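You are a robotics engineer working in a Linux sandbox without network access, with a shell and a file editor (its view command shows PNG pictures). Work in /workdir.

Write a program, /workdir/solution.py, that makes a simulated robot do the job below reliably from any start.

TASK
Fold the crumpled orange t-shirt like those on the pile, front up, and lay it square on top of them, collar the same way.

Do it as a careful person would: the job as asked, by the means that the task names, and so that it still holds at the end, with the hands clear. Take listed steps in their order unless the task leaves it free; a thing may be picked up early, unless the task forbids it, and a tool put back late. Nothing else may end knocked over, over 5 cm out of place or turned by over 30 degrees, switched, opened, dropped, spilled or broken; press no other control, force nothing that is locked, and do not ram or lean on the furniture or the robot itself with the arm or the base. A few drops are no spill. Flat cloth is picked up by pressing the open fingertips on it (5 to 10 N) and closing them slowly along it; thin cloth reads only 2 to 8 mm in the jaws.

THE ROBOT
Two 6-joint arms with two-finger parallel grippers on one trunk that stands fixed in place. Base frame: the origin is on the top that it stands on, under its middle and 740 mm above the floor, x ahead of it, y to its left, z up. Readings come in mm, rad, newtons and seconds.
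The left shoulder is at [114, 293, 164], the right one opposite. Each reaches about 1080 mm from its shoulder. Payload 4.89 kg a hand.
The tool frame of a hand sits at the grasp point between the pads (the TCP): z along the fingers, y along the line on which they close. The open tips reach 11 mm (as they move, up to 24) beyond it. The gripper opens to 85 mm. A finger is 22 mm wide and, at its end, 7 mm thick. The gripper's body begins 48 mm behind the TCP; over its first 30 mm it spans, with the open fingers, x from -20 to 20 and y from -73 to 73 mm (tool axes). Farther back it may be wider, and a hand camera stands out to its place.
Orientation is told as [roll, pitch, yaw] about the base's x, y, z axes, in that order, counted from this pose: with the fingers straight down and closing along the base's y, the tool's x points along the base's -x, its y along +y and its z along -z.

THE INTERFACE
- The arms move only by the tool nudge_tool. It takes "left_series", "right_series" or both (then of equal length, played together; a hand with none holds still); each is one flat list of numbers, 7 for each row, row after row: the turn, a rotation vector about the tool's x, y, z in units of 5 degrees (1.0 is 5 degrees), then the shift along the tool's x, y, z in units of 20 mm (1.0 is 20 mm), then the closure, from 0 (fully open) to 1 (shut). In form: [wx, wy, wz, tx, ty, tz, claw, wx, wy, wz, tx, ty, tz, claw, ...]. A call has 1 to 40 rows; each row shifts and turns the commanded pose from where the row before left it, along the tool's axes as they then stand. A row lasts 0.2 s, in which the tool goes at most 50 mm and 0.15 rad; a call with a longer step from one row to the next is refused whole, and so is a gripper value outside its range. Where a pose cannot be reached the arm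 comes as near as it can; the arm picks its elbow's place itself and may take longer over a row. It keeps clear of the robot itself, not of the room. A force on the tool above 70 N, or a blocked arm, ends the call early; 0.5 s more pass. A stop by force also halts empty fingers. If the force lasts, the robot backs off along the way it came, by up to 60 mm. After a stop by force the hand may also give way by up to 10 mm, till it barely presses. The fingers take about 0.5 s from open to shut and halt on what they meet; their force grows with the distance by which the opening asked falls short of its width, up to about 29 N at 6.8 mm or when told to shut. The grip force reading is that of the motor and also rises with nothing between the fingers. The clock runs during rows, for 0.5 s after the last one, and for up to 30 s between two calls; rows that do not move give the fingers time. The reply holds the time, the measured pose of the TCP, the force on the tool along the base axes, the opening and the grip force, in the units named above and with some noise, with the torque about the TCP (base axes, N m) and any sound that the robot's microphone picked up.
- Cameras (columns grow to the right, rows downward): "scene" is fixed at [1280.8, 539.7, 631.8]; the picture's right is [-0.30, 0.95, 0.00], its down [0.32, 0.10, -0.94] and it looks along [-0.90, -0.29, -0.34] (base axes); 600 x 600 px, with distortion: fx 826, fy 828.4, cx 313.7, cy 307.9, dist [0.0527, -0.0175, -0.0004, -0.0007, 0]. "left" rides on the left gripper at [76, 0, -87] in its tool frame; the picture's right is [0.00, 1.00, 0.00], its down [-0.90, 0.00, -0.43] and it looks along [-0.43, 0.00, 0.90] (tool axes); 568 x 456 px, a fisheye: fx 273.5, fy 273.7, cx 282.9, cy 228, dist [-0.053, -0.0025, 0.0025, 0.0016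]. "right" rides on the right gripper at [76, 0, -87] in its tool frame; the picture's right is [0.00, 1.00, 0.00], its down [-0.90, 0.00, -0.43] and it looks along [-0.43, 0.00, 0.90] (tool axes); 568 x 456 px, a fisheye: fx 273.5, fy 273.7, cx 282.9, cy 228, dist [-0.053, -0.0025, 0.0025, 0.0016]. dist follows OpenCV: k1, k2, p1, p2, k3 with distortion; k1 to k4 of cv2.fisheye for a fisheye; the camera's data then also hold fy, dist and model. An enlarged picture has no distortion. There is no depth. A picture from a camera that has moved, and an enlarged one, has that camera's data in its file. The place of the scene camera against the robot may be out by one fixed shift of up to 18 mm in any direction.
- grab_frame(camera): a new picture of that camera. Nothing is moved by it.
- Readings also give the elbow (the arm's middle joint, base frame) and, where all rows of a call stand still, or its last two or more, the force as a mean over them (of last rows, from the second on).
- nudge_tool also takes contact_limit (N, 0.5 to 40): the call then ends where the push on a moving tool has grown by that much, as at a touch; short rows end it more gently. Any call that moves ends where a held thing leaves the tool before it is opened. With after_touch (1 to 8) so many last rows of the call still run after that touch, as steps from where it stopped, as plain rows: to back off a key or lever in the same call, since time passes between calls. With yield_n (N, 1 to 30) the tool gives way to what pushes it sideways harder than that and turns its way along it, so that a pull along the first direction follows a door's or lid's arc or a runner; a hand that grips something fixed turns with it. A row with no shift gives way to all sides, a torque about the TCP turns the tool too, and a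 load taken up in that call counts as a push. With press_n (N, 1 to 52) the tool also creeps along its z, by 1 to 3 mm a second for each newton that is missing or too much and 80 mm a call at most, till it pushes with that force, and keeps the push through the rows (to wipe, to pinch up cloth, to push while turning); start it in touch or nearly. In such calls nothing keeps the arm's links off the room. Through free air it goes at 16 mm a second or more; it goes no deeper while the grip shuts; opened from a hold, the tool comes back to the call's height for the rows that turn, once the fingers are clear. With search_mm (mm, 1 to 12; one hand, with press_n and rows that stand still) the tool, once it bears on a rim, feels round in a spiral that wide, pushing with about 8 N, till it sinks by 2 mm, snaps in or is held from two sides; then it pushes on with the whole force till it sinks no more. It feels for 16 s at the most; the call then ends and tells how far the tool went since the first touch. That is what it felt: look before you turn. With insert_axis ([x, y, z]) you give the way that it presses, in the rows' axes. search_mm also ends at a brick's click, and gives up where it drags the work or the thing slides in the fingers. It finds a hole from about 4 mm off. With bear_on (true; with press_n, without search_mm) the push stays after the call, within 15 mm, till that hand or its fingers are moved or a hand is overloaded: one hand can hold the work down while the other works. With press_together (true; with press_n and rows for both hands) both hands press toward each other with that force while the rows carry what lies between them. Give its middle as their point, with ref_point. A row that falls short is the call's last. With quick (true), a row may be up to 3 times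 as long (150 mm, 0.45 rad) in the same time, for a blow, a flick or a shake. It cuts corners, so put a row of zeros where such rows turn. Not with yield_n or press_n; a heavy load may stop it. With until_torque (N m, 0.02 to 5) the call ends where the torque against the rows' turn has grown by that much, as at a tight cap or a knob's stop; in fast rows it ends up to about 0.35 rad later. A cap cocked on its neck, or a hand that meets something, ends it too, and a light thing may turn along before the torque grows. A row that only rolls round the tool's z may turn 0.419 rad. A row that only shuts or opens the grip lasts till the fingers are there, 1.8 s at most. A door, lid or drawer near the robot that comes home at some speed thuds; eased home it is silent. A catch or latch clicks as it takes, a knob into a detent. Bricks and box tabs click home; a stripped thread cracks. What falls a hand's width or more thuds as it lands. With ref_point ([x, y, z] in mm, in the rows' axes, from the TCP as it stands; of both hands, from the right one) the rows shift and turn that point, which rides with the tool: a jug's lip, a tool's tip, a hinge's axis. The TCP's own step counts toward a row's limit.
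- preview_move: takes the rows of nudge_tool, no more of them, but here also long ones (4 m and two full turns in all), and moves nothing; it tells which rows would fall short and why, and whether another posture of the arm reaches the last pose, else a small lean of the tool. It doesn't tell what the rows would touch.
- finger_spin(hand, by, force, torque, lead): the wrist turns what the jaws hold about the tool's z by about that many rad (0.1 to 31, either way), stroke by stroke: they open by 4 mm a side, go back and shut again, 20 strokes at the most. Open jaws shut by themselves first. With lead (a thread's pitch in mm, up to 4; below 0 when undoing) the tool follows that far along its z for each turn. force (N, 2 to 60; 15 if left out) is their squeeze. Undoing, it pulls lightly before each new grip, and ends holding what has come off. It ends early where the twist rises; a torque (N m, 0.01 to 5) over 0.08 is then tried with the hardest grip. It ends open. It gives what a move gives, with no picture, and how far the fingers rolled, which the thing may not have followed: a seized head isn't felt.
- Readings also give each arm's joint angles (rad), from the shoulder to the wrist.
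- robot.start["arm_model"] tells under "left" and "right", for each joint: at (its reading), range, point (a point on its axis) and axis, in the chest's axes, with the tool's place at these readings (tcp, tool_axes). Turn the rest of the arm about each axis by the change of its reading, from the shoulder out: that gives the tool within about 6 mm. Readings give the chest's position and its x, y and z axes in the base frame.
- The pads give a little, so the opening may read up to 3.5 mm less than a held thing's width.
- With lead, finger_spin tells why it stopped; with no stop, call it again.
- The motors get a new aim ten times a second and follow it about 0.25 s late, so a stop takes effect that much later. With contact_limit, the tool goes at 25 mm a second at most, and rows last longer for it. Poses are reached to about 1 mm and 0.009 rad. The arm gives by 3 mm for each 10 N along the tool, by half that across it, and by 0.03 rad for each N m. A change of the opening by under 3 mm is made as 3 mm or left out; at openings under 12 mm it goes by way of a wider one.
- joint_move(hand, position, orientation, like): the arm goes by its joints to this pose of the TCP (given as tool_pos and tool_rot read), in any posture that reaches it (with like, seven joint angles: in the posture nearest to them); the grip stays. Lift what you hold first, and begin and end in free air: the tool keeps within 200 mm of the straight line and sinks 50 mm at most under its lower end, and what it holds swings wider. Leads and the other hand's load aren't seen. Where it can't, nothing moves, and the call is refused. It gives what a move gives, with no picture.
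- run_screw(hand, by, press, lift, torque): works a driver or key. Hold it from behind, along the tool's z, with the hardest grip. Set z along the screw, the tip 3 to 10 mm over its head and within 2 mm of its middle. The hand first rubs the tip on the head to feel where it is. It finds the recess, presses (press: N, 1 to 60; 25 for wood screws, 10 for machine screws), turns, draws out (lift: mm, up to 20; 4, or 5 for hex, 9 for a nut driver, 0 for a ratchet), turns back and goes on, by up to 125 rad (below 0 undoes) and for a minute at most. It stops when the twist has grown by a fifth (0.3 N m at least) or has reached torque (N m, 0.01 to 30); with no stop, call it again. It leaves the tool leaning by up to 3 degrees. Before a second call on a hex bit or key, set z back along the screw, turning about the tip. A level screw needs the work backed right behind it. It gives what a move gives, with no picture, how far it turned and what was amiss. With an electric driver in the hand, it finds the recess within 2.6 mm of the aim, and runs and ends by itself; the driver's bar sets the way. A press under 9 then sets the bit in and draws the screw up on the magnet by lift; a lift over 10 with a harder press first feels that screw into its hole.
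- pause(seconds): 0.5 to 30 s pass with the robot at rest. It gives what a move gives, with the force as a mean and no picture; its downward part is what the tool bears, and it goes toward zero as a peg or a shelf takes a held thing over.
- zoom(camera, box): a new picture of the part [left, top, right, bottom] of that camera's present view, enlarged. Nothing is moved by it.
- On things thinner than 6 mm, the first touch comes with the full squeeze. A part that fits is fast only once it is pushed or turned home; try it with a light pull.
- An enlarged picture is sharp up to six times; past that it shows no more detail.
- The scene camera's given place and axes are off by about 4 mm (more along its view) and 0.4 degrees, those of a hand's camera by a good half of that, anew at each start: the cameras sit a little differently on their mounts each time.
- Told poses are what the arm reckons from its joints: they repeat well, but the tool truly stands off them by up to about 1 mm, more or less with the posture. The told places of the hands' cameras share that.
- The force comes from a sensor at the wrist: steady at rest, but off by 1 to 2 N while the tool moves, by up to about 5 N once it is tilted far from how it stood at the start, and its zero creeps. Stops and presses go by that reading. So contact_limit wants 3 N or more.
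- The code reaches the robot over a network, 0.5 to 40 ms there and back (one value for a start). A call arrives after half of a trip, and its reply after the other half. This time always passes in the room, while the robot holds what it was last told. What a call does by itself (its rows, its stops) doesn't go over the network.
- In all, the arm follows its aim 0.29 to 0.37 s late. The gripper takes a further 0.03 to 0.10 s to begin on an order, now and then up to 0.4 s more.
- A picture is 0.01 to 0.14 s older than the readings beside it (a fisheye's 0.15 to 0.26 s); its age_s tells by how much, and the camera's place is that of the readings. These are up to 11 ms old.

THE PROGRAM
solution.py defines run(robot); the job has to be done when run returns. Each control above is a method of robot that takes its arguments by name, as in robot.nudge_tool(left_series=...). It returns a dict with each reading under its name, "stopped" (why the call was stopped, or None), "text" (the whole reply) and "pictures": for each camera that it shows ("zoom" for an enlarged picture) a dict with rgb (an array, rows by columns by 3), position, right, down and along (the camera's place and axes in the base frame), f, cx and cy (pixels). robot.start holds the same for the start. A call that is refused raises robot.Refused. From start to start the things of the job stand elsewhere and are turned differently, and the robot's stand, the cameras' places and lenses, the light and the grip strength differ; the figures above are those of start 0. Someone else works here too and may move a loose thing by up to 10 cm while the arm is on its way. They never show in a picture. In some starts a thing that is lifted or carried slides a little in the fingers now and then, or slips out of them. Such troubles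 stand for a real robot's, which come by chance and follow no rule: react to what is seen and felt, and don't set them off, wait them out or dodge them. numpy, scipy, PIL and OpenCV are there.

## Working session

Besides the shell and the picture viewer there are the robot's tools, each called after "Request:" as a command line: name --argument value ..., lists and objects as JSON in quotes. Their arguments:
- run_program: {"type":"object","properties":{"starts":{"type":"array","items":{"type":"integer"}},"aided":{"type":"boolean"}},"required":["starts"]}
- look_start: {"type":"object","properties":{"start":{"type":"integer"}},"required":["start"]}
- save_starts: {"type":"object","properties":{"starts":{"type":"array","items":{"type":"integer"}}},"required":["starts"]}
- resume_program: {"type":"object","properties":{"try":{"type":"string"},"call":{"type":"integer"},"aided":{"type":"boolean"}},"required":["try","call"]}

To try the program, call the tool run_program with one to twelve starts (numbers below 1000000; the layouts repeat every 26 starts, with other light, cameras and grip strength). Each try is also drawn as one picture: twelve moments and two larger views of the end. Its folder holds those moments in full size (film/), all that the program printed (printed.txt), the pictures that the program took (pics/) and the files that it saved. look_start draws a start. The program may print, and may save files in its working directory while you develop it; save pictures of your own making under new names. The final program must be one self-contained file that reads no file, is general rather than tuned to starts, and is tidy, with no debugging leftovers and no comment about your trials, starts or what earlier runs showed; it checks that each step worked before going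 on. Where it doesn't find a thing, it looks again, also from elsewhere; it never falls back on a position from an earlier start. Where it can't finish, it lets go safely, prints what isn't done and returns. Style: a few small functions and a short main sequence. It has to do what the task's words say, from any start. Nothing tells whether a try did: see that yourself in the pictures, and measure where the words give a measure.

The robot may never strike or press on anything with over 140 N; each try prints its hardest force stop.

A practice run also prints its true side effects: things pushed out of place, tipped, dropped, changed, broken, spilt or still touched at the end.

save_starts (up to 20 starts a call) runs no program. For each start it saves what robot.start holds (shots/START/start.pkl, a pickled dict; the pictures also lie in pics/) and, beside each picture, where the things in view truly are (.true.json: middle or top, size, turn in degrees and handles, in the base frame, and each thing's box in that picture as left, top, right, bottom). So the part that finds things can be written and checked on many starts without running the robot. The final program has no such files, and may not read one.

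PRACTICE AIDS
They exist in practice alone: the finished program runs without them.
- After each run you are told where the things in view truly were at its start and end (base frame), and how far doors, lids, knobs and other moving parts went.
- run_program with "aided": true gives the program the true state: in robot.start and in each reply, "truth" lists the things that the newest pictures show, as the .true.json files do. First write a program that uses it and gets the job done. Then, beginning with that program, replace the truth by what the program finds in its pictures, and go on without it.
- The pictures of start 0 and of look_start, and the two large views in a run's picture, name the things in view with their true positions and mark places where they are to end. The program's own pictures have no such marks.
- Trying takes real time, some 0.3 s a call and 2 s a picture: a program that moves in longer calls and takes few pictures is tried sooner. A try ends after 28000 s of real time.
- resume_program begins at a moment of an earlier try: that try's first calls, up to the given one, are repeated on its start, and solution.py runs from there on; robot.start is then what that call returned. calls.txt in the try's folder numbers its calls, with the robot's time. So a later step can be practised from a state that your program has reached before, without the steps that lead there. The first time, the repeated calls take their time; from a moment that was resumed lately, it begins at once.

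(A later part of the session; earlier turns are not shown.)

Request:
run_program --starts '[27,8,17,1,1006,7,9,1013,12,1014,19,11]' --aided true

```text
start 27: the program ran to its end; ended at 103 s after 66 calls; force stops 0; side effects: ww tee is still touched; picture: runs/018_start27/film.png
truly, at the start (base frame, mm): orange t-shirt middle [245.0, 21.0, 41.0], its own corners (two of the hem, then the upper outer ends) [[281.0, 12.0, 2.0], [353.0, 74.0, 2.0], [227.0, 77.0, 1.0], [342.0, -94.0, 1.0]], the middle of its top edge [236.0, 26.0, 3.0], 14% lying open
truly, at the end (base frame, mm): orange t-shirt middle [367.0, -120.0, 85.0], its own corners (two of the hem, then the upper outer ends) [[402.0, 263.0, 10.0], [345.0, -74.0, 3.0], [390.0, -326.0, 389.0], [149.0, -7.0, 14.0]], the middle of its top edge [293.0, -337.0, 55.0], 33% lying open
Starting again: the shoulders do not lie open
Starting again: the shoulders do not lie open

start 8: the program ran to its end; ended at 65 s after 44 calls; force stops 0; side effects: ww tee is still touched; picture: runs/018_start8/film.png
truly, at the start (base frame, mm): orange t-shirt middle [185.0, 113.0, 41.0], its own corners (two of the hem, then the upper outer ends) [[220.0, 103.0, 2.0], [295.0, 160.0, 2.0], [170.0, 171.0, 1.0], [274.0, -7.0, 1.0]], the middle of its top edge [176.0, 119.0, 3.0], 14% lying open; folded orange t-shirt middle [211.0, 724.0, 29.0], turned 91.0 degrees
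truly, at the end (base frame, mm): orange t-shirt middle [304.0, -326.0, 211.0], its own corners (two of the hem, then the upper outer ends) [[328.0, -122.0, 2.0], [319.0, -503.0, 106.0], [292.0, -350.0, 588.0], [262.0, -309.0, 1.0]], the middle of its top edge [215.0, -375.0, 269.0], 13% lying open; folded orange t-shirt middle [194.0, 719.0, 9.0], turned 89.0 degrees; folded orange t-shirt middle [211.0, 724.0, 29.0], turned 91.0 degrees
Starting again: the shirt does not come untangled
Starting again: a move was stopped: stopped in row 7 (left hand): the held thing left the tool; the commanded pose is now the measured one

start 17: the program ran to its end; ended at 95 s after 63 calls; force stops 0; side effects: ww tee is still touched; picture: runs/018_start17/film.png
truly, at the start (base frame, mm): orange t-shirt middle [225.0, 95.0, 41.0], its own corners (two of the hem, then the upper outer ends) [[259.0, 79.0, 2.0], [341.0, 126.0, 2.0], [219.0, 154.0, 1.0], [296.0, -36.0, 1.0]], the middle of its top edge [217.0, 102.0, 3.0], 14% lying open
truly, at the end (base frame, mm): orange t-shirt middle [406.0, -76.0, 74.0], its own corners (two of the hem, then the upper outer ends) [[445.0, 259.0, 9.0], [256.0, -88.0, 2.0], [406.0, -297.0, 354.0], [463.0, 181.0, 6.0]], the middle of its top edge [437.0, -180.0, 14.0], 24% lying open
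Starting again: the shirt does not come untangled
Starting again: the shoulders do not lie open

start 1: the program ran to its end; ended at 95 s after 62 calls; force stops 0; side effects: ww tee is still touched; picture: runs/018_start1/film.png
truly, at the start (base frame, mm): orange t-shirt middle [245.0, 20.0, 41.0], its own corners (two of the hem, then the upper outer ends) [[281.0, 12.0, 2.0], [353.0, 74.0, 2.0], [227.0, 77.0, 1.0], [342.0, -94.0, 1.0]], the middle of its top edge [236.0, 26.0, 3.0], 14% lying open
truly, at the end (base frame, mm): orange t-shirt middle [319.0, 304.0, 204.0], its own corners (two of the hem, then the upper outer ends) [[308.0, 427.0, 591.0], [320.0, 508.0, 212.0], [332.0, 9.0, 11.0], [338.0, 490.0, 106.0]], the middle of its top edge [354.0, 213.0, 118.0], 15% lying open
Starting again: the shoulders do not lie open
Starting again: the shirt slipped out of a hand

start 1006: the program ran to its end; ended at 81 s after 53 calls; force stops 1, the hardest at 70 N; side effects: ww tee is still touched; picture: runs/018_start1006/film.png
truly, at the start (base frame, mm): orange t-shirt middle [210.0, 135.0, 41.0], its own corners (two of the hem, then the upper outer ends) [[241.0, 114.0, 2.0], [330.0, 145.0, 2.0], [214.0, 194.0, 1.0], [258.0, -7.0, 1.0]], the middle of its top edge [204.0, 143.0, 3.0], 14% lying open; folded orange t-shirt middle [211.0, 724.0, 29.0], turned 91.0 degrees; folded orange t-shirt middle [194.0, 719.0, 9.0], turned 89.0 degrees
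truly, at the end (base frame, mm): orange t-shirt middle [366.0, -133.0, 109.0], its own corners (two of the hem, then the upper outer ends) [[205.0, -54.0, 2.0], [384.0, 244.0, 2.0], [284.0, -164.0, 5.0], [308.0, -292.0, 234.0]], the middle of its top edge [381.0, -318.0, 240.0], 23% lying open
Starting again: a move was stopped: stopped in row 3 (left hand): the force on the tool passed its limit at 70 N (the readings are from after the stop); the commanded pose is now the measured one
Starting again: the shoulders do not lie open

start 7: the program ran to its end; ended at 97 s after 63 calls; force stops 0; side effects: ww tee is still touched; picture: runs/018_start7/film.png
truly, at the start (base frame, mm): orange t-shirt middle [218.0, 92.0, 41.0], its own corners (two of the hem, then the upper outer ends) [[248.0, 70.0, 2.0], [338.0, 98.0, 2.0], [224.0, 151.0, 1.0], [260.0, -51.0, 1.0]], the middle of its top edge [211.0, 101.0, 3.0], 14% lying open
truly, at the end (base frame, mm): orange t-shirt middle [369.0, -113.0, 87.0], its own corners (two of the hem, then the upper outer ends) [[381.0, 267.0, 6.0], [281.0, -92.0, 6.0], [400.0, -316.0, 379.0], [153.0, -10.0, 1.0]], the middle of its top edge [314.0, -331.0, 49.0], 31% lying open
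Starting again: the shirt does not come untangled
Starting again: the shoulders do not lie open

start 9: the program ran to its end; ended at 67 s after 45 calls; force stops 1, the hardest at 70 N; side effects: ww tee is still touched; picture: runs/018_start9/film.png
truly, at the start (base frame, mm): orange t-shirt middle [267.0, 93.0, 41.0], its own corners (two of the hem, then the upper outer ends) [[299.0, 74.0, 2.0], [386.0, 113.0, 2.0], [267.0, 153.0, 1.0], [326.0, -44.0, 1.0]], the middle of its top edge [260.0, 101.0, 3.0], 14% lying open
truly, at the end (base frame, mm): orange t-shirt middle [285.0, -293.0, 171.0], its own corners (two of the hem, then the upper outer ends) [[285.0, -84.0, 3.0], [264.0, -509.0, 64.0], [296.0, -359.0, 588.0], [316.0, -111.0, 20.0]], the middle of its top edge [352.0, -362.0, 202.0], 13% lying open; folded orange t-shirt middle [244.0, 669.0, 9.0], turned 89.0 degrees; folded orange t-shirt middle [262.0, 674.0, 29.0], turned 91.0 degrees
Starting again: the shirt does not come untangled
Starting again: a move was stopped: stopped in row 2 (left hand): the force on the tool passed its limit at 70 N (the readings are from after the stop); the commanded pose is now the measured one

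start 1013: the program ran to its end; ended at 63 s after 45 calls; force stops 1, the hardest at 70 N; side effects: ww tee is still touched; picture: runs/018_start1013/film.png
truly, at the start (base frame, mm): orange t-shirt middle [242.0, 87.0, 41.0], its own corners (two of the hem, then the upper outer ends) [[273.0, 66.0, 2.0], [361.0, 101.0, 2.0], [244.0, 146.0, 1.0], [294.0, -53.0, 1.0]], the middle of its top edge [235.0, 95.0, 3.0], 14% lying open
truly, at the end (base frame, mm): orange t-shirt middle [305.0, -438.0, 197.0], its own corners (two of the hem, then the upper outer ends) [[236.0, -264.0, 28.0], [219.0, -628.0, 152.0], [283.0, -355.0, 573.0], [420.0, -432.0, 1.0]], the middle of its top edge [315.0, -541.0, 251.0], 15% lying open; folded orange t-shirt middle [194.0, 719.0, 9.0], turned 89.0 degrees; folded orange t-shirt middle [212.0, 724.0, 29.0], turned 91.0 degrees
Starting again: the shirt does not come untangled
Starting again: a move was stopped: stopped in row 2 (left hand): the force on the tool passed its limit at 70 N (the readings are from after the stop); the commanded pose is now the measured one

start 12: the program ran to its end; ended at 105 s after 66 calls; force stops 0; side effects: ww tee is still touched; picture: runs/018_start12/film.png
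truly, at the start (base frame, mm): orange t-shirt middle [208.0, 132.0, 41.0], its own corners (two of the hem, then the upper outer ends) [[243.0, 122.0, 2.0], [318.0, 180.0, 2.0], [192.0, 190.0, 1.0], [298.0, 13.0, 1.0]], the middle of its top edge [199.0, 138.0, 3.0], 14% lying open
truly, at the end (base frame, mm): orange t-shirt middle [355.0, -118.0, 91.0], its own corners (two of the hem, then the upper outer ends) [[349.0, 251.0, 5.0], [284.0, -84.0, 10.0], [375.0, -307.0, 373.0], [149.0, -30.0, 2.0]], the middle of its top edge [330.0, -339.0, 56.0], 29% lying open
Starting again: the shoulders do not lie open
Starting again: the shoulders do not lie open

start 1014: the program ran to its end; ended at 63 s after 44 calls; force stops 0; side effects: ww tee is still touched; picture: runs/018_start1014/film.png
truly, at the start (base frame, mm): orange t-shirt middle [235.0, 122.0, 41.0], its own corners (two of the hem, then the upper outer ends) [[269.0, 109.0, 2.0], [349.0, 159.0, 2.0], [225.0, 181.0, 1.0], [313.0, -5.0, 1.0]], the middle of its top edge [226.0, 129.0, 3.0], 14% lying open
truly, at the end (base frame, mm): orange t-shirt middle [320.0, 186.0, 30.0], its own corners (two of the hem, then the upper outer ends) [[264.0, 363.0, 55.0], [308.0, 81.0, 1.0], [360.0, -92.0, 15.0], [264.0, 350.0, 69.0]], the middle of its top edge [379.0, 183.0, 2.0], 17% lying open; folded orange t-shirt middle [194.0, 719.0, 9.0], turned 89.0 degrees; folded orange t-shirt middle [211.0, 724.0, 29.0], turned 91.0 degrees
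Starting again: the shirt does not come untangled
Starting again: a move was stopped: stopped in row 7 (right hand): the held thing left the tool; the commanded pose is now the measured one

start 19: the program ran to its end; ended at 105 s after 66 calls; force stops 0; side effects: ww tee is still touched; picture: runs/018_start19/film.png
truly, at the start (base frame, mm): orange t-shirt middle [158.0, -2.0, 41.0], its own corners (two of the hem, then the upper outer ends) [[184.0, -28.0, 2.0], [277.0, -11.0, 2.0], [171.0, 56.0, 1.0], [181.0, -149.0, 1.0]], the middle of its top edge [152.0, 8.0, 3.0], 14% lying open
truly, at the end (base frame, mm): orange t-shirt middle [314.0, -107.0, 87.0], its own corners (two of the hem, then the upper outer ends) [[312.0, 270.0, 2.0], [241.0, -73.0, 6.0], [327.0, -308.0, 379.0], [153.0, -4.0, 1.0]], the middle of its top edge [303.0, -324.0, 42.0], 25% lying open
Starting again: the shoulders do not lie open
Starting again: the shoulders do not lie open

start 11: the program ran to its end; ended at 123 s after 82 calls; force stops 0; side effects: ww tee is still touched; picture: runs/018_start11/film.png
truly, at the start (base frame, mm): orange t-shirt middle [187.0, -9.0, 41.0], its own corners (two of the hem, then the upper outer ends) [[149.0, -10.0, 2.0], [96.0, -87.0, 2.0], [218.0, -59.0, 1.0], [65.0, 78.0, 1.0]], the middle of its top edge [197.0, -11.0, 3.0], 14% lying open; lunch box lid middle [552.0, 390.0, 67.0], turned to -0.0 degrees (shut 0.0, open 105.0); lunch box middle [555.0, 390.0, 22.0], turned -78.0 degrees
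truly, at the end (base frame, mm): orange t-shirt middle [293.0, -70.0, 530.0], its own corners (two of the hem, then the upper outer ends) [[292.0, 344.0, 584.0], [284.0, 128.0, 285.0], [273.0, -347.0, 531.0], [323.0, -166.0, 386.0]], the middle of its top edge [287.0, -319.0, 614.0], 16% lying open
truly, parts that move: lunch box lid turns from 0 (shut) to 105 (open) degrees: -0 at the start, -0 to -0 on the way, -0 at the end
Starting again: a move was stopped: stopped in row 11 (right hand): the held thing left the tool; the commanded pose is now the measured one
Starting again: the shirt does not come untangled
```

```bash
cd /workdir; for k in 27 1014; do echo $k; sed -n '14,60p' runs/018_start$k/log.txt | cut -c1-200; done; ls runs/018_start27; cat dev/sheet.py dev/zs.py dev/tops.py
```

```text
27
  folded_shape -> Rectangle(centre=([262.9, 727.3]), collar=([-1., -0.]), length=355.8, width=282.9)
  survey -> (Rectangle(centre=([262.9, 727.3]), collar=([-1., -0.]), length=355.8, width=282.9), (464.0))
== first_hold
== pick_up
  #11 mv9 t=9.3 r=38 L[379 190 431] F[-0.2  0.2  0.2] w85.0 R[ 382 -190  431] F[0.5 0.3 0.6] w85.0 
  #12 p06 left [[281, 12, 2], [353, 74, 2], [227, 77, 1], [342, -94, 1], [236, 26, 3]] 125.0
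  #13 p07 right
  loose_tip -> ('left', ([ 325.5, -103.2]), [([[ 0.8, -0.6, 0. ], [-0.6, -0.8, 0. ], [ 0. , 0. , -1. ]]), ([[ 0.8, -0.6, 0.1], [-0.6, -0.8, -0.1], [ 0.2, -0. , -1. ]]), ([[ 0.8, -0.6, -0.1], [-0.6, -0
  #14 mv4 t=11.0 r=46 R[ 449 -501  419] F[ 0.4  0.1 -0.1] w85.0 
  #15 mv16 t=14.9 r=64 L[ 326 -103   21] F[ 0.   0.  -0.1] w70.7 
  #16 mv6 t=17.3 r=152 L[ 325 -103   25] F[0. 0. 0.] w4.9 
  pick_up -> left
  first_hold -> left
== spread_diagonal
  #17 mv4 t=18.7 r=226 L[ 325 -103  180] F[-0.1  0.1 -0.4] w4.9 
  #18 mv13 t=22.1 r=415 L[ 279 -220  870] F[ 0.   2.7 -2.4] w4.9 
  #19 p08 scene [[296, -338, 429], [212, -258, 187], [345, -335, 263], [295, -239, 861], [308, -217, 561]] 900.0
  #20 mv13 t=25.6 r=607 L[290 419 489] F[-0.9  0.1 -0.4] w4.5 
  #21 p09 scene [[223, 268, 33], [267, 157, 1], [259, 81, 5], [281, 429, 466], [315, 361, 135]] 503.0
  #22 mv7 t=27.6 r=679 R[ 381 -120  429] F[0.6 0.3 0.9] w85.0 
  #23 p10 right
  loose_tip -> ('right', ([276.2, 97.8]), [([[ 0., -1., 0.], [-1., 0., 0.], [ 0., 0., -1.]]), ([[ 0. , -1. , 0. ], [-1. , 0. , -0.2], [ 0.2, 0. , -1. ]]), ([[ 0. , -1. , 0. ], [-1. , 0. , 0.2], [-0.2,
  #24 mv9 t=30.2 r=782 R[277  98  26] F[-0.5  0.3  0.1] w50.0 
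  #25 p11 scene [[223, 267, 33], [267, 157, 1], [257, 81, 1], [281, 429, 466], [313, 362, 135]] 503.0
  #26 mv6 t=32.1 r=857 R[276  99  27] F[-1.3 -0.6  5.2] w4.5 
  #27 mv5 t=33.8 r=982 L[290 342  90] F[-0.6  0.9  1.6] w4.5 
  #28 mv7 t=35.8 r=1076 L[310 342 186] F[-0.9  0.1  0.2] w39.5 
  #29 mv5 t=37.4 r=1143 L[452 500 419] F[-0.1 -0.2 -0.4] w84.7 
  #30 mv4 t=38.9 r=1215 R[276  99 178] F[ 0.   0.5 -0.5] w3.5 
  #31 mv13 t=42.1 r=1380 R[280 219 870] F[ 1.3 -0.5 -2.8] w3.5 
  #32 p12 scene [[287, 154, 141], [392, 201, 382], [301, 239, 853], [272, 298, 226], [353, 244, 571]] 894.0
  #33 mv13 t=45.5 r=1532 R[ 291 -420  492] F[-0.2  0.9  0.4] w3.1 
  #34 p13 scene [[263, -15, 2], [347, -288, 2], [281, -438, 469], [248, -49, 13], [338, -291, 152]] 486.0
  #35 mv7 t=47.6 r=1599 L[380 120 430] F[-0.7  0.5  0.4] w84.7 
  #36 p14 left [[263, -15, 2], [347, -288, 2], [281, -438, 469], [248, -49, 13], [336, -301, 148]] 486.0
  loose_tip -> ('left', ([262.9, -43.9]), [([[ 0., 1., 0.], [ 1., 0., 0.], [ 0., 0., -1.]]), ([[ 0. , 1. , 0. ], [ 1. , 0. , 0.2], [ 0.2, 0. , -1. ]]), ([[ 0. , 1. , 0. ], [ 1. , 0. , -0.2], [-0.2, 0.
  #37 mv9 t=50.3 r=1672 L[262 -43  26] F[ 0.   0.  -0.3] w50.4 
  #38 p15 scene [[263, -15, 2], [347, -288, 2], [282, -438, 469], [249, -48, 6], [336, -301, 148]] 486.0
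  #39 mv6 t=52.8 r=1761 L[263 -44  27] F[-0.8  1.3  8.1] w3.8 
  #40 mv12 t=55.9 r=1906 L[298 319 616] F[-0.3 -0.3 -1.1] w3.8 R[ 300 -319  620] F[-0.5  1.  -0.4] w3.1 
  #41 p16 scene [[294, 343, 595], [286, 78, 222], [293, -330, 592], [294, 309, 601], [353, -5, 439]] 614.0
  #42 mv25 t=60.0 r=2031 L[298 381 616] F[-0.5 -2.6 -0.9] w3.8 R[ 300 -382  621] F[-0.7  3.4 -0.8] w3.1 stopped in row 18 (right hand): the force on the tool changed by as much as was asked; the
  #43 p17 scene [[294, 404, 594], [301, 64, 272], [293, -392, 593], [294, 370, 601], [337, -13, 523]] 618.0
  stretch -> 762.5
== lay_yoke
  #44 mv20 t=64.7 r=2203 L[400 388  50] F[-0.7 -2.1  0.5] w3.5 R[ 399 -288  391] F[-0.5  2.5 -1.8] w3.1 
  #45 mv7 t=66.8 r=2262 L[400 404 148] F[-0.1  0.5 -0.6] w39.5 
1014
  folded_shape -> Rectangle(centre=([209.8, 724.2]), collar=([-1., -0.]), length=357.2, width=284.9)
  survey -> (Rectangle(centre=([209.8, 724.2]), collar=([-1., -0.]), length=357.2, width=284.9), (410.0))
== first_hold
== pick_up
  #11 mv9 t=9.8 r=35 L[380 190 430] F[-0.1 -0.6  0.1] w85.2 R[ 381 -189  430] F[0.2 0.3 0.4] w85.2 
  #12 p06 left [[269, 109, 2], [349, 159, 2], [225, 181, 1], [313, -5, 1], [226, 129, 3]] 125.0
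  #13 p07 right
  loose_tip -> ('left', ([293.3, -12. ]), [([[ 0.7, -0.8, 0. ], [-0.8, -0.7, 0. ], [ 0. , 0. , -1. ]]), ([[ 0.7, -0.8, 0.1], [-0.7, -0.7, -0.1], [ 0.2, 0. , -1. ]]), ([[ 0.7, -0.8, -0.1], [-0.7, -0.7,
  #14 mv4 t=11.6 r=43 R[ 450 -501  419] F[0.2 0.7 1.2] w85.2 
  #15 mv9 t=14.0 r=77 L[294 -11  20] F[ 0.5 -0.1  0.6] w70.0 
  #16 mv6 t=16.4 r=200 L[294 -12  25] F[0.2 0.  1. ] w6.4 
  pick_up -> left
  first_hold -> left
== spread_diagonal
  #17 mv4 t=17.9 r=268 L[294 -12 179] F[ 0.  -0.2  0. ] w6.0 
  #18 mv13 t=21.1 r=456 L[ 261 -219  870] F[0.5 3.3 0.1] w6.0 
  #19 p08 scene [[318, -194, 364], [223, -80, 142], [261, -263, 187], [266, -241, 882], [338, -256, 508]] 902.0
  #20 mv13 t=25.2 r=642 L[270 420 489] F[-1.  -1.7 -0.6] w4.8 
  #21 p09 scene [[274, 342, 28], [247, 153, 2], [260, 116, 29], [263, 406, 469], [328, 412, 136]] 500.0
  #22 mv7 t=27.3 r=731 R[ 381 -120  428] F[ 1.  -0.2  0.8] w85.2 
  #23 p10 right
  loose_tip -> ('right', ([264.7, 142.2]), [([[ 0., -1., 0.], [-1., 0., 0.], [ 0., 0., -1.]]), ([[ 0. , -1. , 0. ], [-1. , 0. , -0.2], [ 0.2, 0. , -1. ]]), ([[ 0. , -1. , 0. ], [-1. , 0. , 0.2], [-0.2
  #24 mv9 t=30.0 r=844 R[264 142  25] F[0.7 0.1 0.3] w50.4 
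  #25 p11 scene [[274, 342, 28], [248, 154, 1], [262, 116, 29], [263, 406, 469], [328, 413, 136]] 501.0
  #26 mv6 t=32.5 r=954 R[265 143  26] F[ 0.4 -0.7  3.7] w4.0 
  #27 mv5 t=34.1 r=1076 L[270 340  90] F[-0.4 -1.5  0.6] w4.8 
  #28 mv7 t=36.3 r=1166 L[291 340 187] F[-1.  -1.8 -0.1] w40.4 
  #29 mv5 t=38.8 r=1275 L[451 498 419] F[ 0.2 -0.2  0.6] w85.2 
  #30 mv4 t=40.2 r=1345 R[266 143 179] F[0.4 0.4 0. ] w4.0 
  #31 mv13 t=43.5 r=1504 R[260 222 870] F[-2.9  1.5 -2.5] w4.0 
  #32 p12 scene [[324, 199, 157], [271, 234, 378], [265, 211, 847], [277, 326, 247], [354, 228, 596]] 899.0
  #33 mv13 t=47.0 r=1663 R[ 271 -419  488] F[ 0.2  0.4 -0.1] w4.0 
  #34 p13 scene [[303, -38, 2], [242, -224, 17], [273, -444, 494], [295, -51, 11], [329, -372, 155]] 498.0
  #35 mv7 t=49.0 r=1732 L[379 120 430] F[-0.2 -0.8  0.2] w85.2 
  #36 p14 left [[303, -38, 2], [242, -224, 17], [273, -444, 494], [295, -51, 11], [327, -374, 154]] 498.0
  loose_tip -> ('left', ([275.3, -61. ]), [([[ 0., 1., 0.], [ 1., 0., 0.], [ 0., 0., -1.]]), ([[ 0. , 1. , 0. ], [ 1. , 0. , 0.2], [ 0.2, 0. , -1. ]]), ([[ 0. , 1. , 0. ], [ 1. , 0. , -0.2], [-0.2, 0.
  #37 mv9 t=51.6 r=1805 L[276 -62  27] F[ 0.3 -0.3  1.2] w49.6 
  #38 p15 scene [[302, -37, 2], [242, -224, 17], [273, -444, 494], [296, -51, 4], [327, -374, 154]] 498.0
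  #39 mv6 t=53.5 r=1875 L[276 -62  28] F[-0.9  1.1  8.3] w5.2 
  #40 mv13 t=57.6 r=2055 L[297 310 617] F[-0.3 -0.6 -0.8] w4.8 R[ 300 -312  621] F[-0.5  0.9  0.3] w4.0 
  #41 p16 scene [[295, 328, 577], [296, 169, 492], [300, -338, 620], [295, 314, 592], [374, -11, 456]] 631.0
  #42 mv25 t=61.0 r=2170 L[296 358 617] F[-0.2 -3.4 -0.6] w4.8 R[ 300 -359  620] F[-0.3  3.6  0.2] w4.0 stopped in row 14 (right hand): the force on the tool changed by as much as was asked; the
  #43 p17 scene [[293, 376, 576], [304, 117, 330], [300, -385, 620], [294, 361, 592], [338, -13, 516]] 631.0
  stretch -> 717.0
  !! the shirt does not come untangled
== first_hold
  #44 mv7 t=63.0 r=2331 L[271 341  91] F[-0.9 -1.1  0.9] w4.8 stopped in row 7 (right hand): the held thing left the tool; the commanded pose is now the
calls.txt
film
film.png
log.txt
p00_left_survey.pkl
p01_right_survey.pkl
p02_left_survey.pkl
p03_right_survey.pkl
p04_left_survey.pkl
p05_right_survey.pkl
p06_left_pick_up.pkl
p07_right_pick_up.pkl
p08_scene_spread_diagonal.pkl
p09_scene_spread_diagonal.pkl
p10_right_spread_diagonal.pkl
p11_scene_spread_diagonal.pkl
p12_scene_spread_diagonal.pkl
p13_scene_spread_diagonal.pkl
p14_left_spread_diagonal.pkl
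p15_scene_spread_diagonal.pkl
p16_scene_spread_diagonal.pkl
p17_scene_spread_diagonal.pkl
p18_left_take_shoulder.pkl
p19_scene_spread_diagonal.pkl
p20_scene_spread_diagonal.pkl
p21_left_spread_diagonal.pkl
p22_scene_spread_diagonal.pkl
p23_scene_spread_diagonal.pkl
p24_scene_spread_diagonal.pkl
p25_left_take_shoulder.pkl
pics
printed.txt
solution.py
import sys,glob,pickle,cv2,numpy as np,os
# usage: sheet.py run [pattern] [cols] [size]
run=sum([sorted(glob.glob(f'/workdir/runs/{x}')) for x in sys.argv[1].split(',')],[])
pat=sys.argv[2] if len(sys.argv)>2 else 'p*'
cols=int(sys.argv[3]) if len(sys.argv)>3 else 4
S=int(sys.argv[4]) if len(sys.argv)>4 else 420
ims=[]
for r in run:
  for f in sorted(set(sum([glob.glob(f'{r}/{p}.pkl') for p in pat.split(',')],[]))):
    im=pickle.load(open(f,'rb'))['rgb'][:,:,::-1]; k=S/max(im.shape[:2]); im=cv2.resize(im,None,fx=k,fy=k,interpolation=cv2.INTER_AREA)
    im=np.pad(im,((0,S-im.shape[0]),(0,S-im.shape[1]),(0,0)))
    cv2.putText(im,r.split('start')[-1]+' '+os.path.basename(f)[:-4],(4,16),0,0.5,(0,255,255),1); ims.append(im)
cols=min(cols,len(ims))
while len(ims)%cols: ims.append(ims[0]*0)
cv2.imwrite('/workdir/view/a.png',np.vstack([np.hstack(ims[i:i+cols]) for i in range(0,len(ims),cols)]))
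import pickle,glob,cv2,numpy as np,sys,os
sys.path.insert(0,'/workdir/dev')
from lib import *
# zs.py runglobs patterns cols size x y z radius : crops round a point
a=sys.argv; cols=int(a[3]); S=int(a[4]); P=np.array([float(v) for v in a[5:8]]); R=float(a[8]); ims=[]
for r in sum([sorted(glob.glob(f'/workdir/runs/{x}')) for x in a[1].split(',')],[]):
  for f in sorted(set(sum([glob.glob(f'{r}/{p}.pkl') for p in a[2].split(',')],[]))):
    c=load(f); m=c.project(P); k=S/2/(np.arctan(R/np.linalg.norm(P-c.p))*c.d['f'])
    im=cv2.warpAffine(c.d['rgb'][:,:,::-1],np.array([[k,0,S/2-k*m[0]],[0,k,S/2-k*m[1]]]),(S,S),flags=cv2.INTER_CUBIC)
    if c.A[1][2]>0.3: im=im[::-1,::-1].copy()
    cv2.putText(im,os.path.basename(r).replace('start','')+' '+os.path.basename(f)[:3],(4,16),0,.5,(0,255,255)); ims.append(im)
cols=min(cols,len(ims))
while len(ims)%cols: ims.append(ims[0]*0)
cv2.imwrite('/workdir/view/a.png',np.vstack([np.hstack(ims[i:i+cols]) for i in range(0,len(ims),cols)]))
import sys,glob; sys.path.insert(0,'/workdir/dev')
from lib import *
# tops.py runglob pattern cols res [x0 x1 y0 y1 z]
a=sys.argv; cols=int(a[3]); res=float(a[4]); b=[float(x) for x in a[5:]] or [0,560,-450,450,5]
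ims=[]
for r in sum([sorted(glob.glob(f'/workdir/runs/{x}')) for x in a[1].split(',')],[]):
  for f in sorted(set(sum([glob.glob(f'{r}/{p}.pkl') for p in a[2].split(',')],[]))):
    c=load(f); im=c.top(b[0:2],b[2:4],b[4],res)[:,:,::-1].copy()
    for x in np.arange(np.ceil(b[0]/100)*100,b[1],100):
        for y in np.arange(np.ceil(b[2]/100)*100,b[3],100): cv2.drawMarker(im,(int((y-b[2])/res),int((x-b[0])/res)),(255,0,0),0,9 if y==0 else 4)
    t=c.d.get('truth')
    if t:
        for n,p in zip(['H1','H2','S2','S1','N'],t['own_corners']+[t['neck']]):
            q=(int((p[1]-b[2])/res),int((p[0]-b[0])/res)); cv2.circle(im,q,2,(0,255,0),-1); cv2.putText(im,n,q,0,.4,(0,255,0),1)
    cv2.putText(im,r.split('start')[-1]+' '+os.path.basename(f)[:-4],(4,14),0,0.45,(0,255,255),1); ims.append(im)
cols=min(cols,len(ims))
while len(ims)%cols: ims.append(ims[0]*0)
cv2.imwrite('/workdir/view/b.png',np.vstack([np.hstack(ims[i:i+cols]) for i in range(0,len(ims),cols)]))
```

```bash
cd /workdir && for d in runs/018_*; do echo $d; grep -E "p(08|09|12|13) " $d/log.txt | cut -c1-200; done; for d in runs/017_*; do echo $d; sed -n '18,40p' $d/log.txt | grep -E " p[0-9]+ left|stretch" | head -3 | cut -c1-200; done
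```

```text
runs/018_start1
  #19 p08 scene [[277, -227, 411], [179, -200, 187], [332, -290, 247], [297, -243, 863], [300, -191, 557]] 899.0
  #21 p09 scene [[281, 302, 14], [270, 169, 1], [311, 64, 27], [276, 426, 464], [292, 382, 125]] 498.0
  #32 p12 scene [[209, 232, 113], [296, 138, 346], [292, 223, 851], [317, 322, 224], [363, 223, 565]] 884.0
  #34 p13 scene [[207, 56, 5], [213, -290, 2], [286, -439, 482], [300, -25, 5], [323, -353, 132]] 487.0
runs/018_start1006
  #18 p08 left [[241, 114, 2], [330, 145, 2], [214, 194, 1], [261, -6, 1], [204, 143, 3]] 125.0
  #19 p09 right
  #29 p12 right
  #31 p13 scene [[190, 353, 99], [298, 406, 371], [268, 316, 129], [164, 294, 1], [346, 302, 22]] 502.0
runs/018_start1013
  #19 p08 scene [[360, -148, 344], [160, -127, 117], [282, -184, 177], [273, -243, 874], [347, -230, 500]] 894.0
  #21 p09 scene [[342, 365, 2], [280, 109, 2], [237, 120, 6], [267, 413, 465], [332, 371, 134]] 492.0
  #32 p12 scene [[350, 279, 455], [278, 250, 868], [270, 246, 882], [307, 280, 238], [294, 216, 564]] 895.0
  #34 p13 scene [[321, -415, 17], [262, -417, 452], [265, -405, 466], [230, -83, 5], [284, -385, 128]] 493.0
runs/018_start1014
  #19 p08 scene [[318, -194, 364], [223, -80, 142], [261, -263, 187], [266, -241, 882], [338, -256, 508]] 902.0
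  #21 p09 scene [[274, 342, 28], [247, 153, 2], [260, 116, 29], [263, 406, 469], [328, 412, 136]] 500.0
  #32 p12 scene [[324, 199, 157], [271, 234, 378], [265, 211, 847], [277, 326, 247], [354, 228, 596]] 899.0
  #34 p13 scene [[303, -38, 2], [242, -224, 17], [273, -444, 494], [295, -51, 11], [329, -372, 155]] 498.0
runs/018_start11
  #19 p08 scene [[242, -246, 422], [328, -326, 186], [253, -194, 242], [293, -235, 863], [241, -248, 551]] 898.0
  #21 p09 scene [[256, 283, 20], [342, -5, 2], [252, 155, 2], [282, 428, 470], [244, 364, 117]] 492.0
  #32 p12 scene [[366, 230, 447], [298, 238, 849], [379, 284, 315], [193, 225, 104], [315, 215, 158]] 873.0
  #34 p13 scene [[262, -480, 40], [282, -439, 471], [340, -274, 1], [147, 66, 8], [251, -88, 9]] 479.0
runs/018_start12
  #19 p08 scene [[373, -162, 364], [168, -98, 138], [305, -264, 183], [272, -246, 881], [356, -239, 509]] 900.0
  #21 p09 scene [[322, 359, 14], [257, 133, 3], [377, 129, 1], [266, 406, 466], [331, 421, 139]] 500.0
  #32 p12 scene [[254, 234, 153], [222, 168, 380], [280, 241, 861], [354, 328, 239], [299, 181, 568]] 897.0
  #34 p13 scene [[270, -5, 7], [224, -365, 9], [264, -431, 464], [345, -48, 1], [267, -368, 126]] 490.0
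runs/018_start17
  #19 p08 scene [[320, -181, 369], [223, -86, 145], [287, -287, 188], [285, -243, 883], [371, -249, 511]] 901.0
  #21 p09 scene [[291, 376, 18], [274, 155, 2], [386, 156, 1], [282, 404, 468], [327, 452, 138]] 501.0
  #32 p12 scene [[295, 192, 150], [328, 177, 381], [301, 247, 866], [210, 351, 241], [366, 273, 570]] 897.0
  #34 p13 scene [[218, -78, 2], [243, -326, 14], [277, -425, 453], [181, -56, 19], [330, -343, 137]] 486.0
runs/018_start19
  #19 p08 scene [[269, -174, 356], [125, -108, 135], [240, -248, 182], [219, -242, 880], [300, -225, 505]] 899.0
  #21 p09 scene [[266, 354, 17], [233, 141, 2], [324, 123, 5], [219, 409, 471], [301, 420, 138]] 499.0
  #32 p12 scene [[223, 267, 136], [150, 201, 367], [229, 243, 861], [295, 341, 233], [252, 179, 569]] 896.0
  #34 p13 scene [[142, -28, 3], [178, -260, 1], [219, -430, 465], [289, -31, 2], [265, -360, 123]] 488.0
runs/018_start27
  #19 p08 scene [[296, -338, 429], [212, -258, 187], [345, -335, 263], [295, -239, 861], [308, -217, 561]] 900.0
  #21 p09 scene [[223, 268, 33], [267, 157, 1], [259, 81, 5], [281, 429, 466], [315, 361, 135]] 503.0
  #32 p12 scene [[287, 154, 141], [392, 201, 382], [301, 239, 853], [272, 298, 226], [353, 244, 571]] 894.0
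  #34 p13 scene [[263, -15, 2], [347, -288, 2], [281, -438, 469], [248, -49, 13], [338, -291, 152]] 486.0
runs/018_start7
  #19 p08 scene [[322, -195, 359], [230, -72, 141], [286, -269, 185], [286, -245, 881], [362, -242, 507]] 901.0
  #21 p09 scene [[294, 331, 19], [268, 135, 3], [374, 119, 1], [281, 406, 464], [338, 433, 135]] 498.0
  #32 p12 scene [[263, 245, 152], [254, 171, 381], [295, 234, 857], [345, 328, 245], [313, 194, 575]] 898.0
  #34 p13 scene [[303, -25, 2], [226, -373, 1], [281, -434, 468], [330, -42, 4], [281, -364, 129]] 490.0
runs/018_start8
  #19 p08 scene [[291, -210, 415], [135, -153, 197], [289, -304, 251], [279, -242, 863], [315, -207, 566]] 901.0
  #21 p09 scene [[285, 316, 19], [248, 140, 2], [256, 74, 11], [265, 427, 464], [304, 365, 132]] 500.0
  #32 p12 scene [[288, 221, 151], [301, 247, 373], [284, 239, 848], [264, 188, 230], [217, 274, 558]] 892.0
  #34 p13 scene [[299, -61, 2], [342, -193, 30], [259, -442, 462], [243, -163, 2], [194, -379, 131]] 483.0
runs/018_start9
  #19 p08 scene [[339, -273, 417], [372, -171, 186], [364, -287, 252], [295, -236, 861], [380, -277, 580]] 898.0
  #21 p09 scene [[291, 242, 40], [370, 119, 2], [283, 80, 17], [284, 431, 469], [273, 290, 144]] 495.0
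  #32 p12 scene [[360, 217, 138], [241, 158, 366], [300, 230, 854], [335, 294, 237], [398, 233, 586]] 895.0
  #34 p13 scene [[311, -54, 1], [250, -296, 2], [286, -438, 473], [322, -44, 21], [350, -373, 140]] 489.0
runs/017_start1
  #12 p06 left [[281, 12, 2], [353, 74, 2], [227, 77, 1], [342, -94, 1], [236, 26, 3]] 125.0
  stretch -> 795.8
runs/017_start1006
  #12 p06 left [[241, 114, 2], [330, 145, 2], [214, 194, 1], [258, -7, 1], [204, 143, 3]] 125.0
  stretch -> 800.9
runs/017_start1008
  #12 p06 left [[306, 89, 2], [368, 160, 2], [243, 146, 1], [380, -7, 1], [259, 96, 3]] 125.0
  stretch -> 805.7
runs/017_start1013
  #12 p06 left [[273, 66, 2], [361, 101, 2], [244, 146, 1], [294, -53, 1], [235, 95, 3]] 125.0
  stretch -> 755.4
runs/017_start11
  stretch -> 790.3
runs/017_start17
  #12 p06 left [[259, 79, 2], [341, 126, 2], [219, 154, 1], [296, -36, 1], [217, 102, 3]] 126.0
runs/017_start18
  #12 p06 left [[241, 114, 2], [330, 145, 2], [214, 194, 1], [258, -7, 1], [204, 143, 3]] 125.0
  stretch -> 803.7
runs/017_start26
  #12 p06 left [[269, 109, 2], [349, 159, 2], [225, 181, 1], [313, -5, 1], [226, 129, 3]] 125.0
  stretch -> 751.9
runs/017_start27
  #12 p06 left [[281, 12, 2], [353, 74, 2], [227, 77, 1], [342, -94, 1], [236, 26, 3]] 125.0
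  stretch -> 778.4
runs/017_start7
  #12 p06 left [[248, 70, 2], [338, 98, 2], [224, 151, 1], [260, -51, 1], [211, 101, 3]] 126.0
  stretch -> 723.3
runs/017_start8
  #12 p06 left [[220, 103, 2], [295, 160, 2], [170, 171, 1], [274, -7, 1], [176, 119, 3]] 126.0
  stretch -> 791.5
runs/017_start9
  #12 p06 left [[299, 74, 2], [386, 113, 2], [267, 153, 1], [326, -44, 1], [260, 101, 3]] 125.0
  stretch -> 805.3
```

```bash
cd /workdir && grep -H "left the tool" runs/*/log.txt | grep -v '!!' | cut -c1-200; echo; grep -H "slipped" runs/*/log.txt | cut -c1-200; echo; sed -n '18,50p' runs/018_start1006/log.txt | cut -c1-200; sed -n '18,100p' runs/018_start11/log.txt | cut -c1-200
```

```text
runs/011_start10/log.txt:  #48 mv11 t=89.6 r=1006 L[457 242 137] F[-0.7 -0.2  0.5] w0.0 R[ 198 -276  138] F[-0.2 -0.3 -0.4] w1.9 stopped in row 3 (left hand): the held thing left the tool; the command
runs/011_start10/log.txt:<run_path>.Setback: a move was stopped: stopped in row 3 (left hand): the held thing left the tool; the commanded pose is now the measured one
runs/018_start1014/log.txt:  #44 mv7 t=63.0 r=2331 L[271 341  91] F[-0.9 -1.1  0.9] w4.8 stopped in row 7 (right hand): the held thing left the tool; the commanded pose is now the
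runs/018_start11/log.txt:  #53 mv11 t=78.7 r=2490 L[330 276 610] F[ 1.1 -0.4 -0.6] w2.5 R[ 331 -275  610] F[ 0.  -0.4 -0.2] w0.0 stopped in row 11 (right hand): the held thing left the tool; the comma
runs/018_start8/log.txt:  #44 mv7 t=65.1 r=2201 L[286 342 106] F[ 0.2  0.7 -0.1] w0.0 stopped in row 7 (left hand): the held thing left the tool; the commanded pose is now the 

runs/011_start11/log.txt:  !! the shirt slipped out of the hand
runs/011_start11/log.txt:    require(arms.holds(hand), "the shirt slipped out of the hand")
runs/011_start11/log.txt:<run_path>.Setback: the shirt slipped out of the hand
runs/018_start1/log.txt:  !! the shirt slipped out of a hand

  #11 mv9 t=9.6 r=32 L[380 190 430] F[ 1.3  0.7 -0.1] w85.1 R[ 382 -190  430] F[ 0.   0.2 -0.3] w85.1 
  #12 p06 left [[241, 114, 2], [330, 145, 2], [214, 194, 1], [258, -7, 1], [204, 143, 3]] 125.0
  #13 p07 right
  loose_tip -> ('left', ([237.3, -13.2]), [([[ 0.5, -0.8, 0. ], [-0.8, -0.5, 0. ], [ 0. , 0. , -1. ]]), ([[ 0.5, -0.8, 0.1], [-0.8, -0.5, -0.1], [ 0.2, -0. , -1. ]]), ([[ 0.5, -0.8, -0.1], [-0.8, -0.5
  #14 mv4 t=11.6 r=40 R[ 449 -501  419] F[-0.3 -0.1 -0.5] w85.1 
  #15 mv9 t=14.0 r=57 L[237 -14  21] F[1.1 0.  0.1] w70.3 
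  #16 mv6 t=15.1 r=108 L[238 -13  22] F[-1.1  3.3 11. ] w42.0 stopped in row 3 (left hand): the force on the tool passed its limit at 70 N (the readings
  !! a move was stopped: stopped in row 3 (left hand): the force on the tool passed its limit at 70 N (the readings are from after the stop); the commanded pose is now the measured one
== first_hold
== pick_up
  #17 mv8 t=17.3 r=191 L[379 191 426] F[ 0.8 -0.4  0.1] w84.8 R[ 380 -190  430] F[-0.3  0.4 -0.2] w85.1 
  #18 p08 left [[241, 114, 2], [330, 145, 2], [214, 194, 1], [261, -6, 1], [204, 143, 3]] 125.0
  #19 p09 right
  loose_tip -> ('left', ([279.4, 233.4]), [([[ 0., 1., 0.], [ 1., 0., 0.], [ 0., 0., -1.]]), ([[ 0. , 1. , 0. ], [ 1. , 0. , 0.2], [ 0.2, 0. , -1. ]]), ([[ 0. , 1. , 0. ], [ 1. , 0. , -0.2], [-0.2, 0.
  #20 mv4 t=19.2 r=200 R[ 450 -501  420] F[ 0.   0.5 -0.2] w85.1 
  #21 mv9 t=21.7 r=264 L[279 233  23] F[-1.6 -1.4 10.7] w71.7 
  #22 mv6 t=23.5 r=403 L[280 232  29] F[-0.4 -0.5  9.7] w8.7 
  pick_up -> left
  first_hold -> left
== spread_diagonal
  #23 mv4 t=25.2 r=502 L[279 232 178] F[-0.1  0.  -0.7] w8.1 
  #24 mv15 t=28.9 r=724 L[ 268 -219  871] F[ 0.5 -4.5 -7.4] w8.1 
  #25 p10 scene [[220, -332, 535], [323, -299, 877], [283, -339, 584], [348, -164, 298], [307, -295, 428]] 921.0
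  #26 mv13 t=33.1 r=925 L[275 420 489] F[ 1.  -0.7 -2. ] w7.6 
  #27 p11 scene [[192, 355, 99], [298, 406, 371], [269, 316, 131], [164, 294, 1], [345, 302, 23]] 502.0
  #28 mv7 t=35.2 r=1015 R[ 381 -119  429] F[ 0.2  0.6 -0.1] w85.1 
  #29 p12 right
  loose_tip -> ('right', ([320.9, 286.3]), [([[ 0., -1., 0.], [-1., 0., 0.], [ 0., 0., -1.]]), ([[ 0. , -1. , 0. ], [-1. , 0. , -0.2], [ 0.2, 0. , -1. ]]), ([[ 0. , -1. , 0. ], [-1. , 0. , 0.2], [-0.2
  #30 mv11 t=38.3 r=1130 R[320 288  28] F[-0.4  0.3  0.8] w50.4 
  #31 p13 scene [[190, 353, 99], [298, 406, 371], [268, 316, 129], [164, 294, 1], [346, 302, 22]] 502.0
  #32 mv6 t=40.8 r=1265 R[322 287  27] F[-1.3 -1.4  4.1] w3.9 
  #33 mv6 t=42.8 r=1450 L[273 340  90] F[3.7 6.1 0. ] w7.6 
  #34 mv8 t=45.1 r=1656 L[324 363 151] F[ 2.1  8.5 -5.5] w40.3 
  #12 p06 left [[149, -10, 2], [96, -87, 2], [218, -59, 1], [65, 78, 1], [197, -11, 3]] 126.0
  #13 p07 right
  loose_tip -> ('left', ([77.2, 91.2]), [([[-0.8, 0.6, 0. ], [ 0.6, 0.8, 0. ], [ 0. , 0. , -1. ]]), ([[-0.8, 0.6, -0.1], [ 0.6, 0.8, 0.1], [ 0.2, 0. , -1. ]]), ([[-0.8, 0.6, 0.1], [ 0.6, 0.8, -0.1], [
  #14 mv4 t=11.6 r=50 R[ 450 -501  418] F[ 0.4 -0.5  0.1] w85.3 
  #15 mv10 t=14.3 r=74 L[74 93 24] F[-0.7 -0.3 -0.1] w70.6 
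  #16 mv6 t=16.8 r=177 L[71 96 27] F[ 0.1 -0.9 -0.4] w6.5 
  pick_up -> left
  first_hold -> left
== spread_diagonal
  #17 mv4 t=18.3 r=268 L[ 71  96 181] F[-0.3 -0.5 -1.6] w6.5 
  #18 mv15 t=22.0 r=464 L[ 278 -218  870] F[-0.9 -0.9 -3. ] w6.1 
  #19 p08 scene [[242, -246, 422], [328, -326, 186], [253, -194, 242], [293, -235, 863], [241, -248, 551]] 898.0
  #20 mv13 t=25.4 r=658 L[290 420 491] F[ 1.4  0.  -0.4] w4.7 
  #21 p09 scene [[256, 283, 20], [342, -5, 2], [252, 155, 2], [282, 428, 470], [244, 364, 117]] 492.0
  #22 mv7 t=27.5 r=762 R[ 380 -120  428] F[ 0.4 -0.3  0.9] w85.3 
  #23 p10 right
  loose_tip -> ('right', ([341.1, 17.5]), [([[ 0., -1., 0.], [-1., 0., 0.], [ 0., 0., -1.]]), ([[ 0. , -1. , 0. ], [-1. , 0. , -0.2], [ 0.2, 0. , -1. ]]), ([[ 0. , -1. , 0. ], [-1. , 0. , 0.2], [-0.2,
  #24 mv9 t=30.2 r=876 R[340  17  25] F[-0.1 -0.3  0.7] w50.4 
  #25 p11 scene [[256, 283, 20], [348, -3, 2], [252, 155, 2], [282, 428, 470], [244, 363, 117]] 492.0
  #26 mv6 t=32.7 r=989 R[342  18  27] F[ 0.  -0.8  5. ] w3.6 
  #27 mv5 t=34.4 r=1101 L[289 341  91] F[0.6 1.1 0.1] w4.7 
  #28 mv7 t=36.5 r=1213 L[309 340 186] F[1.7 0.5 0.8] w40.0 
  #29 mv5 t=38.2 r=1292 L[451 500 420] F[0.3 0.  0.1] w85.3 
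  #30 mv4 t=39.7 r=1357 R[341  19 178] F[ 0.1  0.  -0.1] w3.6 
  #31 mv13 t=42.9 r=1526 R[280 224 869] F[-2.  -0.5 -2.6] w3.2 
  #32 p12 scene [[366, 230, 447], [298, 238, 849], [379, 284, 315], [193, 225, 104], [315, 215, 158]] 873.0
  #33 mv13 t=46.2 r=1630 R[ 290 -418  488] F[ 0.  -0.3  0.2] w3.2 
  #34 p13 scene [[262, -480, 40], [282, -439, 471], [340, -274, 1], [147, 66, 8], [251, -88, 9]] 479.0
  #35 mv7 t=48.3 r=1682 L[380 120 429] F[ 0.4  1.1 -0.3] w85.3 
  #36 p14 left [[284, -477, 40], [283, -440, 471], [340, -274, 1], [147, 67, 7], [251, -88, 9]] 480.0
  loose_tip -> ('left', ([272.8, 48.7]), [([[ 0., 1., 0.], [ 1., 0., 0.], [ 0., 0., -1.]]), ([[ 0. , 1. , 0. ], [ 1. , 0. , 0.2], [ 0.2, 0. , -1. ]]), ([[ 0. , 1. , 0. ], [ 1. , 0. , -0.2], [-0.2, 0. 
  #37 mv9 t=51.0 r=1745 L[273  49  26] F[ 0.1 -0.5  1.4] w49.7 
  #38 p15 scene [[285, -477, 39], [283, -440, 471], [340, -274, 1], [147, 64, 11], [251, -88, 9]] 479.0
  #39 mv6 t=52.9 r=1808 L[273  48  27] F[-0.1  0.3  5.9] w4.7 
  #40 mv12 t=56.1 r=1921 L[301 348 617] F[ 1.2 -0.9 -1.3] w4.3 R[ 300 -349  620] F[-0.3  0.2 -0.4] w3.2 
  #41 p16 scene [[273, -97, 247], [295, -364, 597], [284, 21, 188], [273, 358, 495], [318, 302, 434]] 621.0
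  #42 mv25 t=59.2 r=2003 L[301 391 616] F[ 1.  -1.8 -0.7] w4.3 R[ 300 -392  619] F[-0.2  2.4  0. ] w3.2 stopped in row 13 (right hand): the force on the tool changed by as much as was asked; the
  #43 p17 scene [[271, -90, 293], [294, -405, 592], [277, 0, 237], [249, 380, 499], [314, 310, 443]] 621.0
  stretch -> 783.0
== lay_yoke
  #44 mv20 t=63.9 r=2154 L[390 394  51] F[-0.1 -2.1  0.1] w4.3 R[ 391 -298  401] F[-0.3  1.  -1.2] w2.9 
  #45 mv7 t=66.0 r=2208 L[390 411 149] F[ 0.4 -0.3 -0.8] w40.3 
== take_shoulder
  #46 mv8 t=68.3 r=2255 L[340 132 401] F[ 0.6  1.  -0.3] w85.3 
  #47 p18 left [[253, -248, 5], [389, -312, 373], [231, -167, 1], [337, 266, 3], [297, 157, 3]] 391.0
  find_neck -> (([240., -62.]), 176, (5.0))
  #48 mv11 t=71.3 r=2311 L[ 289 -279   25] F[-0.1  0.2  1. ] w45.7 
  #49 p19 scene [[254, -249, 5], [389, -312, 373], [231, -167, 1], [337, 265, 3], [297, 156, 3]] 391.0
  #50 mv6 t=73.2 r=2359 L[ 292 -280   27] F[-0.6  0.1  3.3] w2.9 
  #51 mv9 t=75.7 r=2416 L[ 289 -169  437] F[0.4 0.  0.1] w2.9 
  #52 p20 scene [[261, -173, 398], [389, -312, 373], [221, -182, 1], [332, 200, 3], [301, 132, 2]] 432.0
  #53 mv11 t=78.7 r=2490 L[330 276 610] F[ 1.1 -0.4 -0.6] w2.5 R[ 331 -275  610] F[ 0.  -0.4 -0.2] w0.0 stopped in row 11 (right hand): the held thing left the tool; the commanded pose is now th
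  #54 p21 scene [[334, 298, 568], [409, 167, 207], [301, 53, 9], [310, 349, 21], [289, 191, 2]] 598.0
  !! a move was stopped: stopped in row 11 (right hand): the held thing left the tool; the commanded pose is now the measured one
== first_hold
  #55 mv7 t=80.8 r=2524 R[ 332 -285  709] F[ 0.2 -0.2  0.1] w40.3 
  #56 mv5 t=82.5 r=2550 R[ 449 -500  420] F[ 0.1 -0.3  0.2] w85.3 
  first_hold -> left
== spread_diagonal
  #57 mv13 t=85.7 r=2610 L[ 280 -220  870] F[ 0.6 -1.2 -3.9] w2.5 
  #58 p22 scene [[310, -247, 846], [231, -161, 492], [329, -147, 135], [319, -266, 314], [250, -267, 218]] 888.0
  #59 mv13 t=89.0 r=2685 L[286 419 490] F[ 1.2  1.4 -0.2] w2.5 
  #60 p23 scene [[297, 441, 454], [223, 385, 62], [204, 16, 6], [326, 155, 11], [254, 53, 26]] 476.0
  #61 mv7 t=91.1 r=2724 R[ 380 -119  430] F[ 0.4 -0.8  1.4] w85.3 
  #62 p24 right
  loose_tip -> ('right', ([283.4, 32.2]), [([[ 0., -1., 0.], [-1., 0., 0.], [ 0., 0., -1.]]), ([[ 0. , -1. , 0. ], [-1. , 0. , -0.2], [ 0.2, 0. , -1. ]]), ([[ 0. , -1. , 0. ], [-1. , 0. , 0.2], [-0.2,
  #63 mv9 t=93.7 r=2783 R[284  33  28] F[ 0.  -0.1  6. ] w50.0 
  #64 p25 scene [[299, 442, 455], [230, 379, 61], [204, 16, 7], [326, 154, 10], [259, 46, 21]] 475.0
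  #65 mv6 t=95.6 r=2838 R[284  32  30] F[ 1.7 -2.3 11.7] w8.3 
  #66 mv5 t=97.3 r=2891 L[289 340  91] F[1.1 1.  0.9] w2.5 
  #67 mv7 t=99.4 r=2940 L[310 340 187] F[0.6 1.3 0.5] w40.7 
  #68 mv5 t=101.1 r=2972 L[451 500 419] F[0.4 0.7 0.6] w85.3 
  #69 mv4 t=102.5 r=3001 R[284  33 176] F[ 0.1 -0.5 -0.8] w7.9 
  #70 mv13 t=105.8 r=3054 R[280 220 869] F[-2.2 -0.1 -2.7] w7.6 
  #71 p26 scene [[355, 299, 312], [258, 192, 379], [298, 214, 820], [335, 231, 673], [270, 237, 874]] 913.0
  #72 mv13 t=109.2 r=3101 R[ 286 -418  489] F[ 0.5  0.5 -0.1] w7.2 
  #73 p27 scene [[346, -132, 2], [251, -326, 2], [253, -462, 414], [271, -430, 220], [270, -407, 483]] 499.0
  #74 mv7 t=111.3 r=3121 L[379 120 430] F[ 1.   1.4 -0.1] w85.3 
  #75 p28 left [[346, -132, 2], [251, -326, 2], [253, -463, 414], [269, -442, 221], [270, -408, 483]] 498.0
  loose_tip -> ('left', ([ 350. , -151.1]), [([[ 0., 1., 0.], [ 1., 0., 0.], [ 0., 0., -1.]]), ([[ 0. , 1. , 0. ], [ 1. , 0. , 0.2], [ 0.2, 0. , -1. ]]), ([[ 0. , 1. , 0. ], [ 1. , 0. , -0.2], [-0.2, 
  #76 mv9 t=114.0 r=3148 L[ 349 -152   27] F[ 1.3 -0.1  1. ] w50.4 
  #77 p29 scene [[346, -131, 2], [251, -326, 2], [254, -463, 414], [271, -441, 220], [270, -408, 483]] 498.0
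  #78 mv6 t=116.5 r=3177 L[ 351 -152   28] F[-0.5  0.8  8.1] w7.2 
```

```bash
cd /workdir && python dev/tops.py '018_*' 'p10_right_spread*' 4 1.3 80 500 -120 380 5
```

```text
(no output)
```

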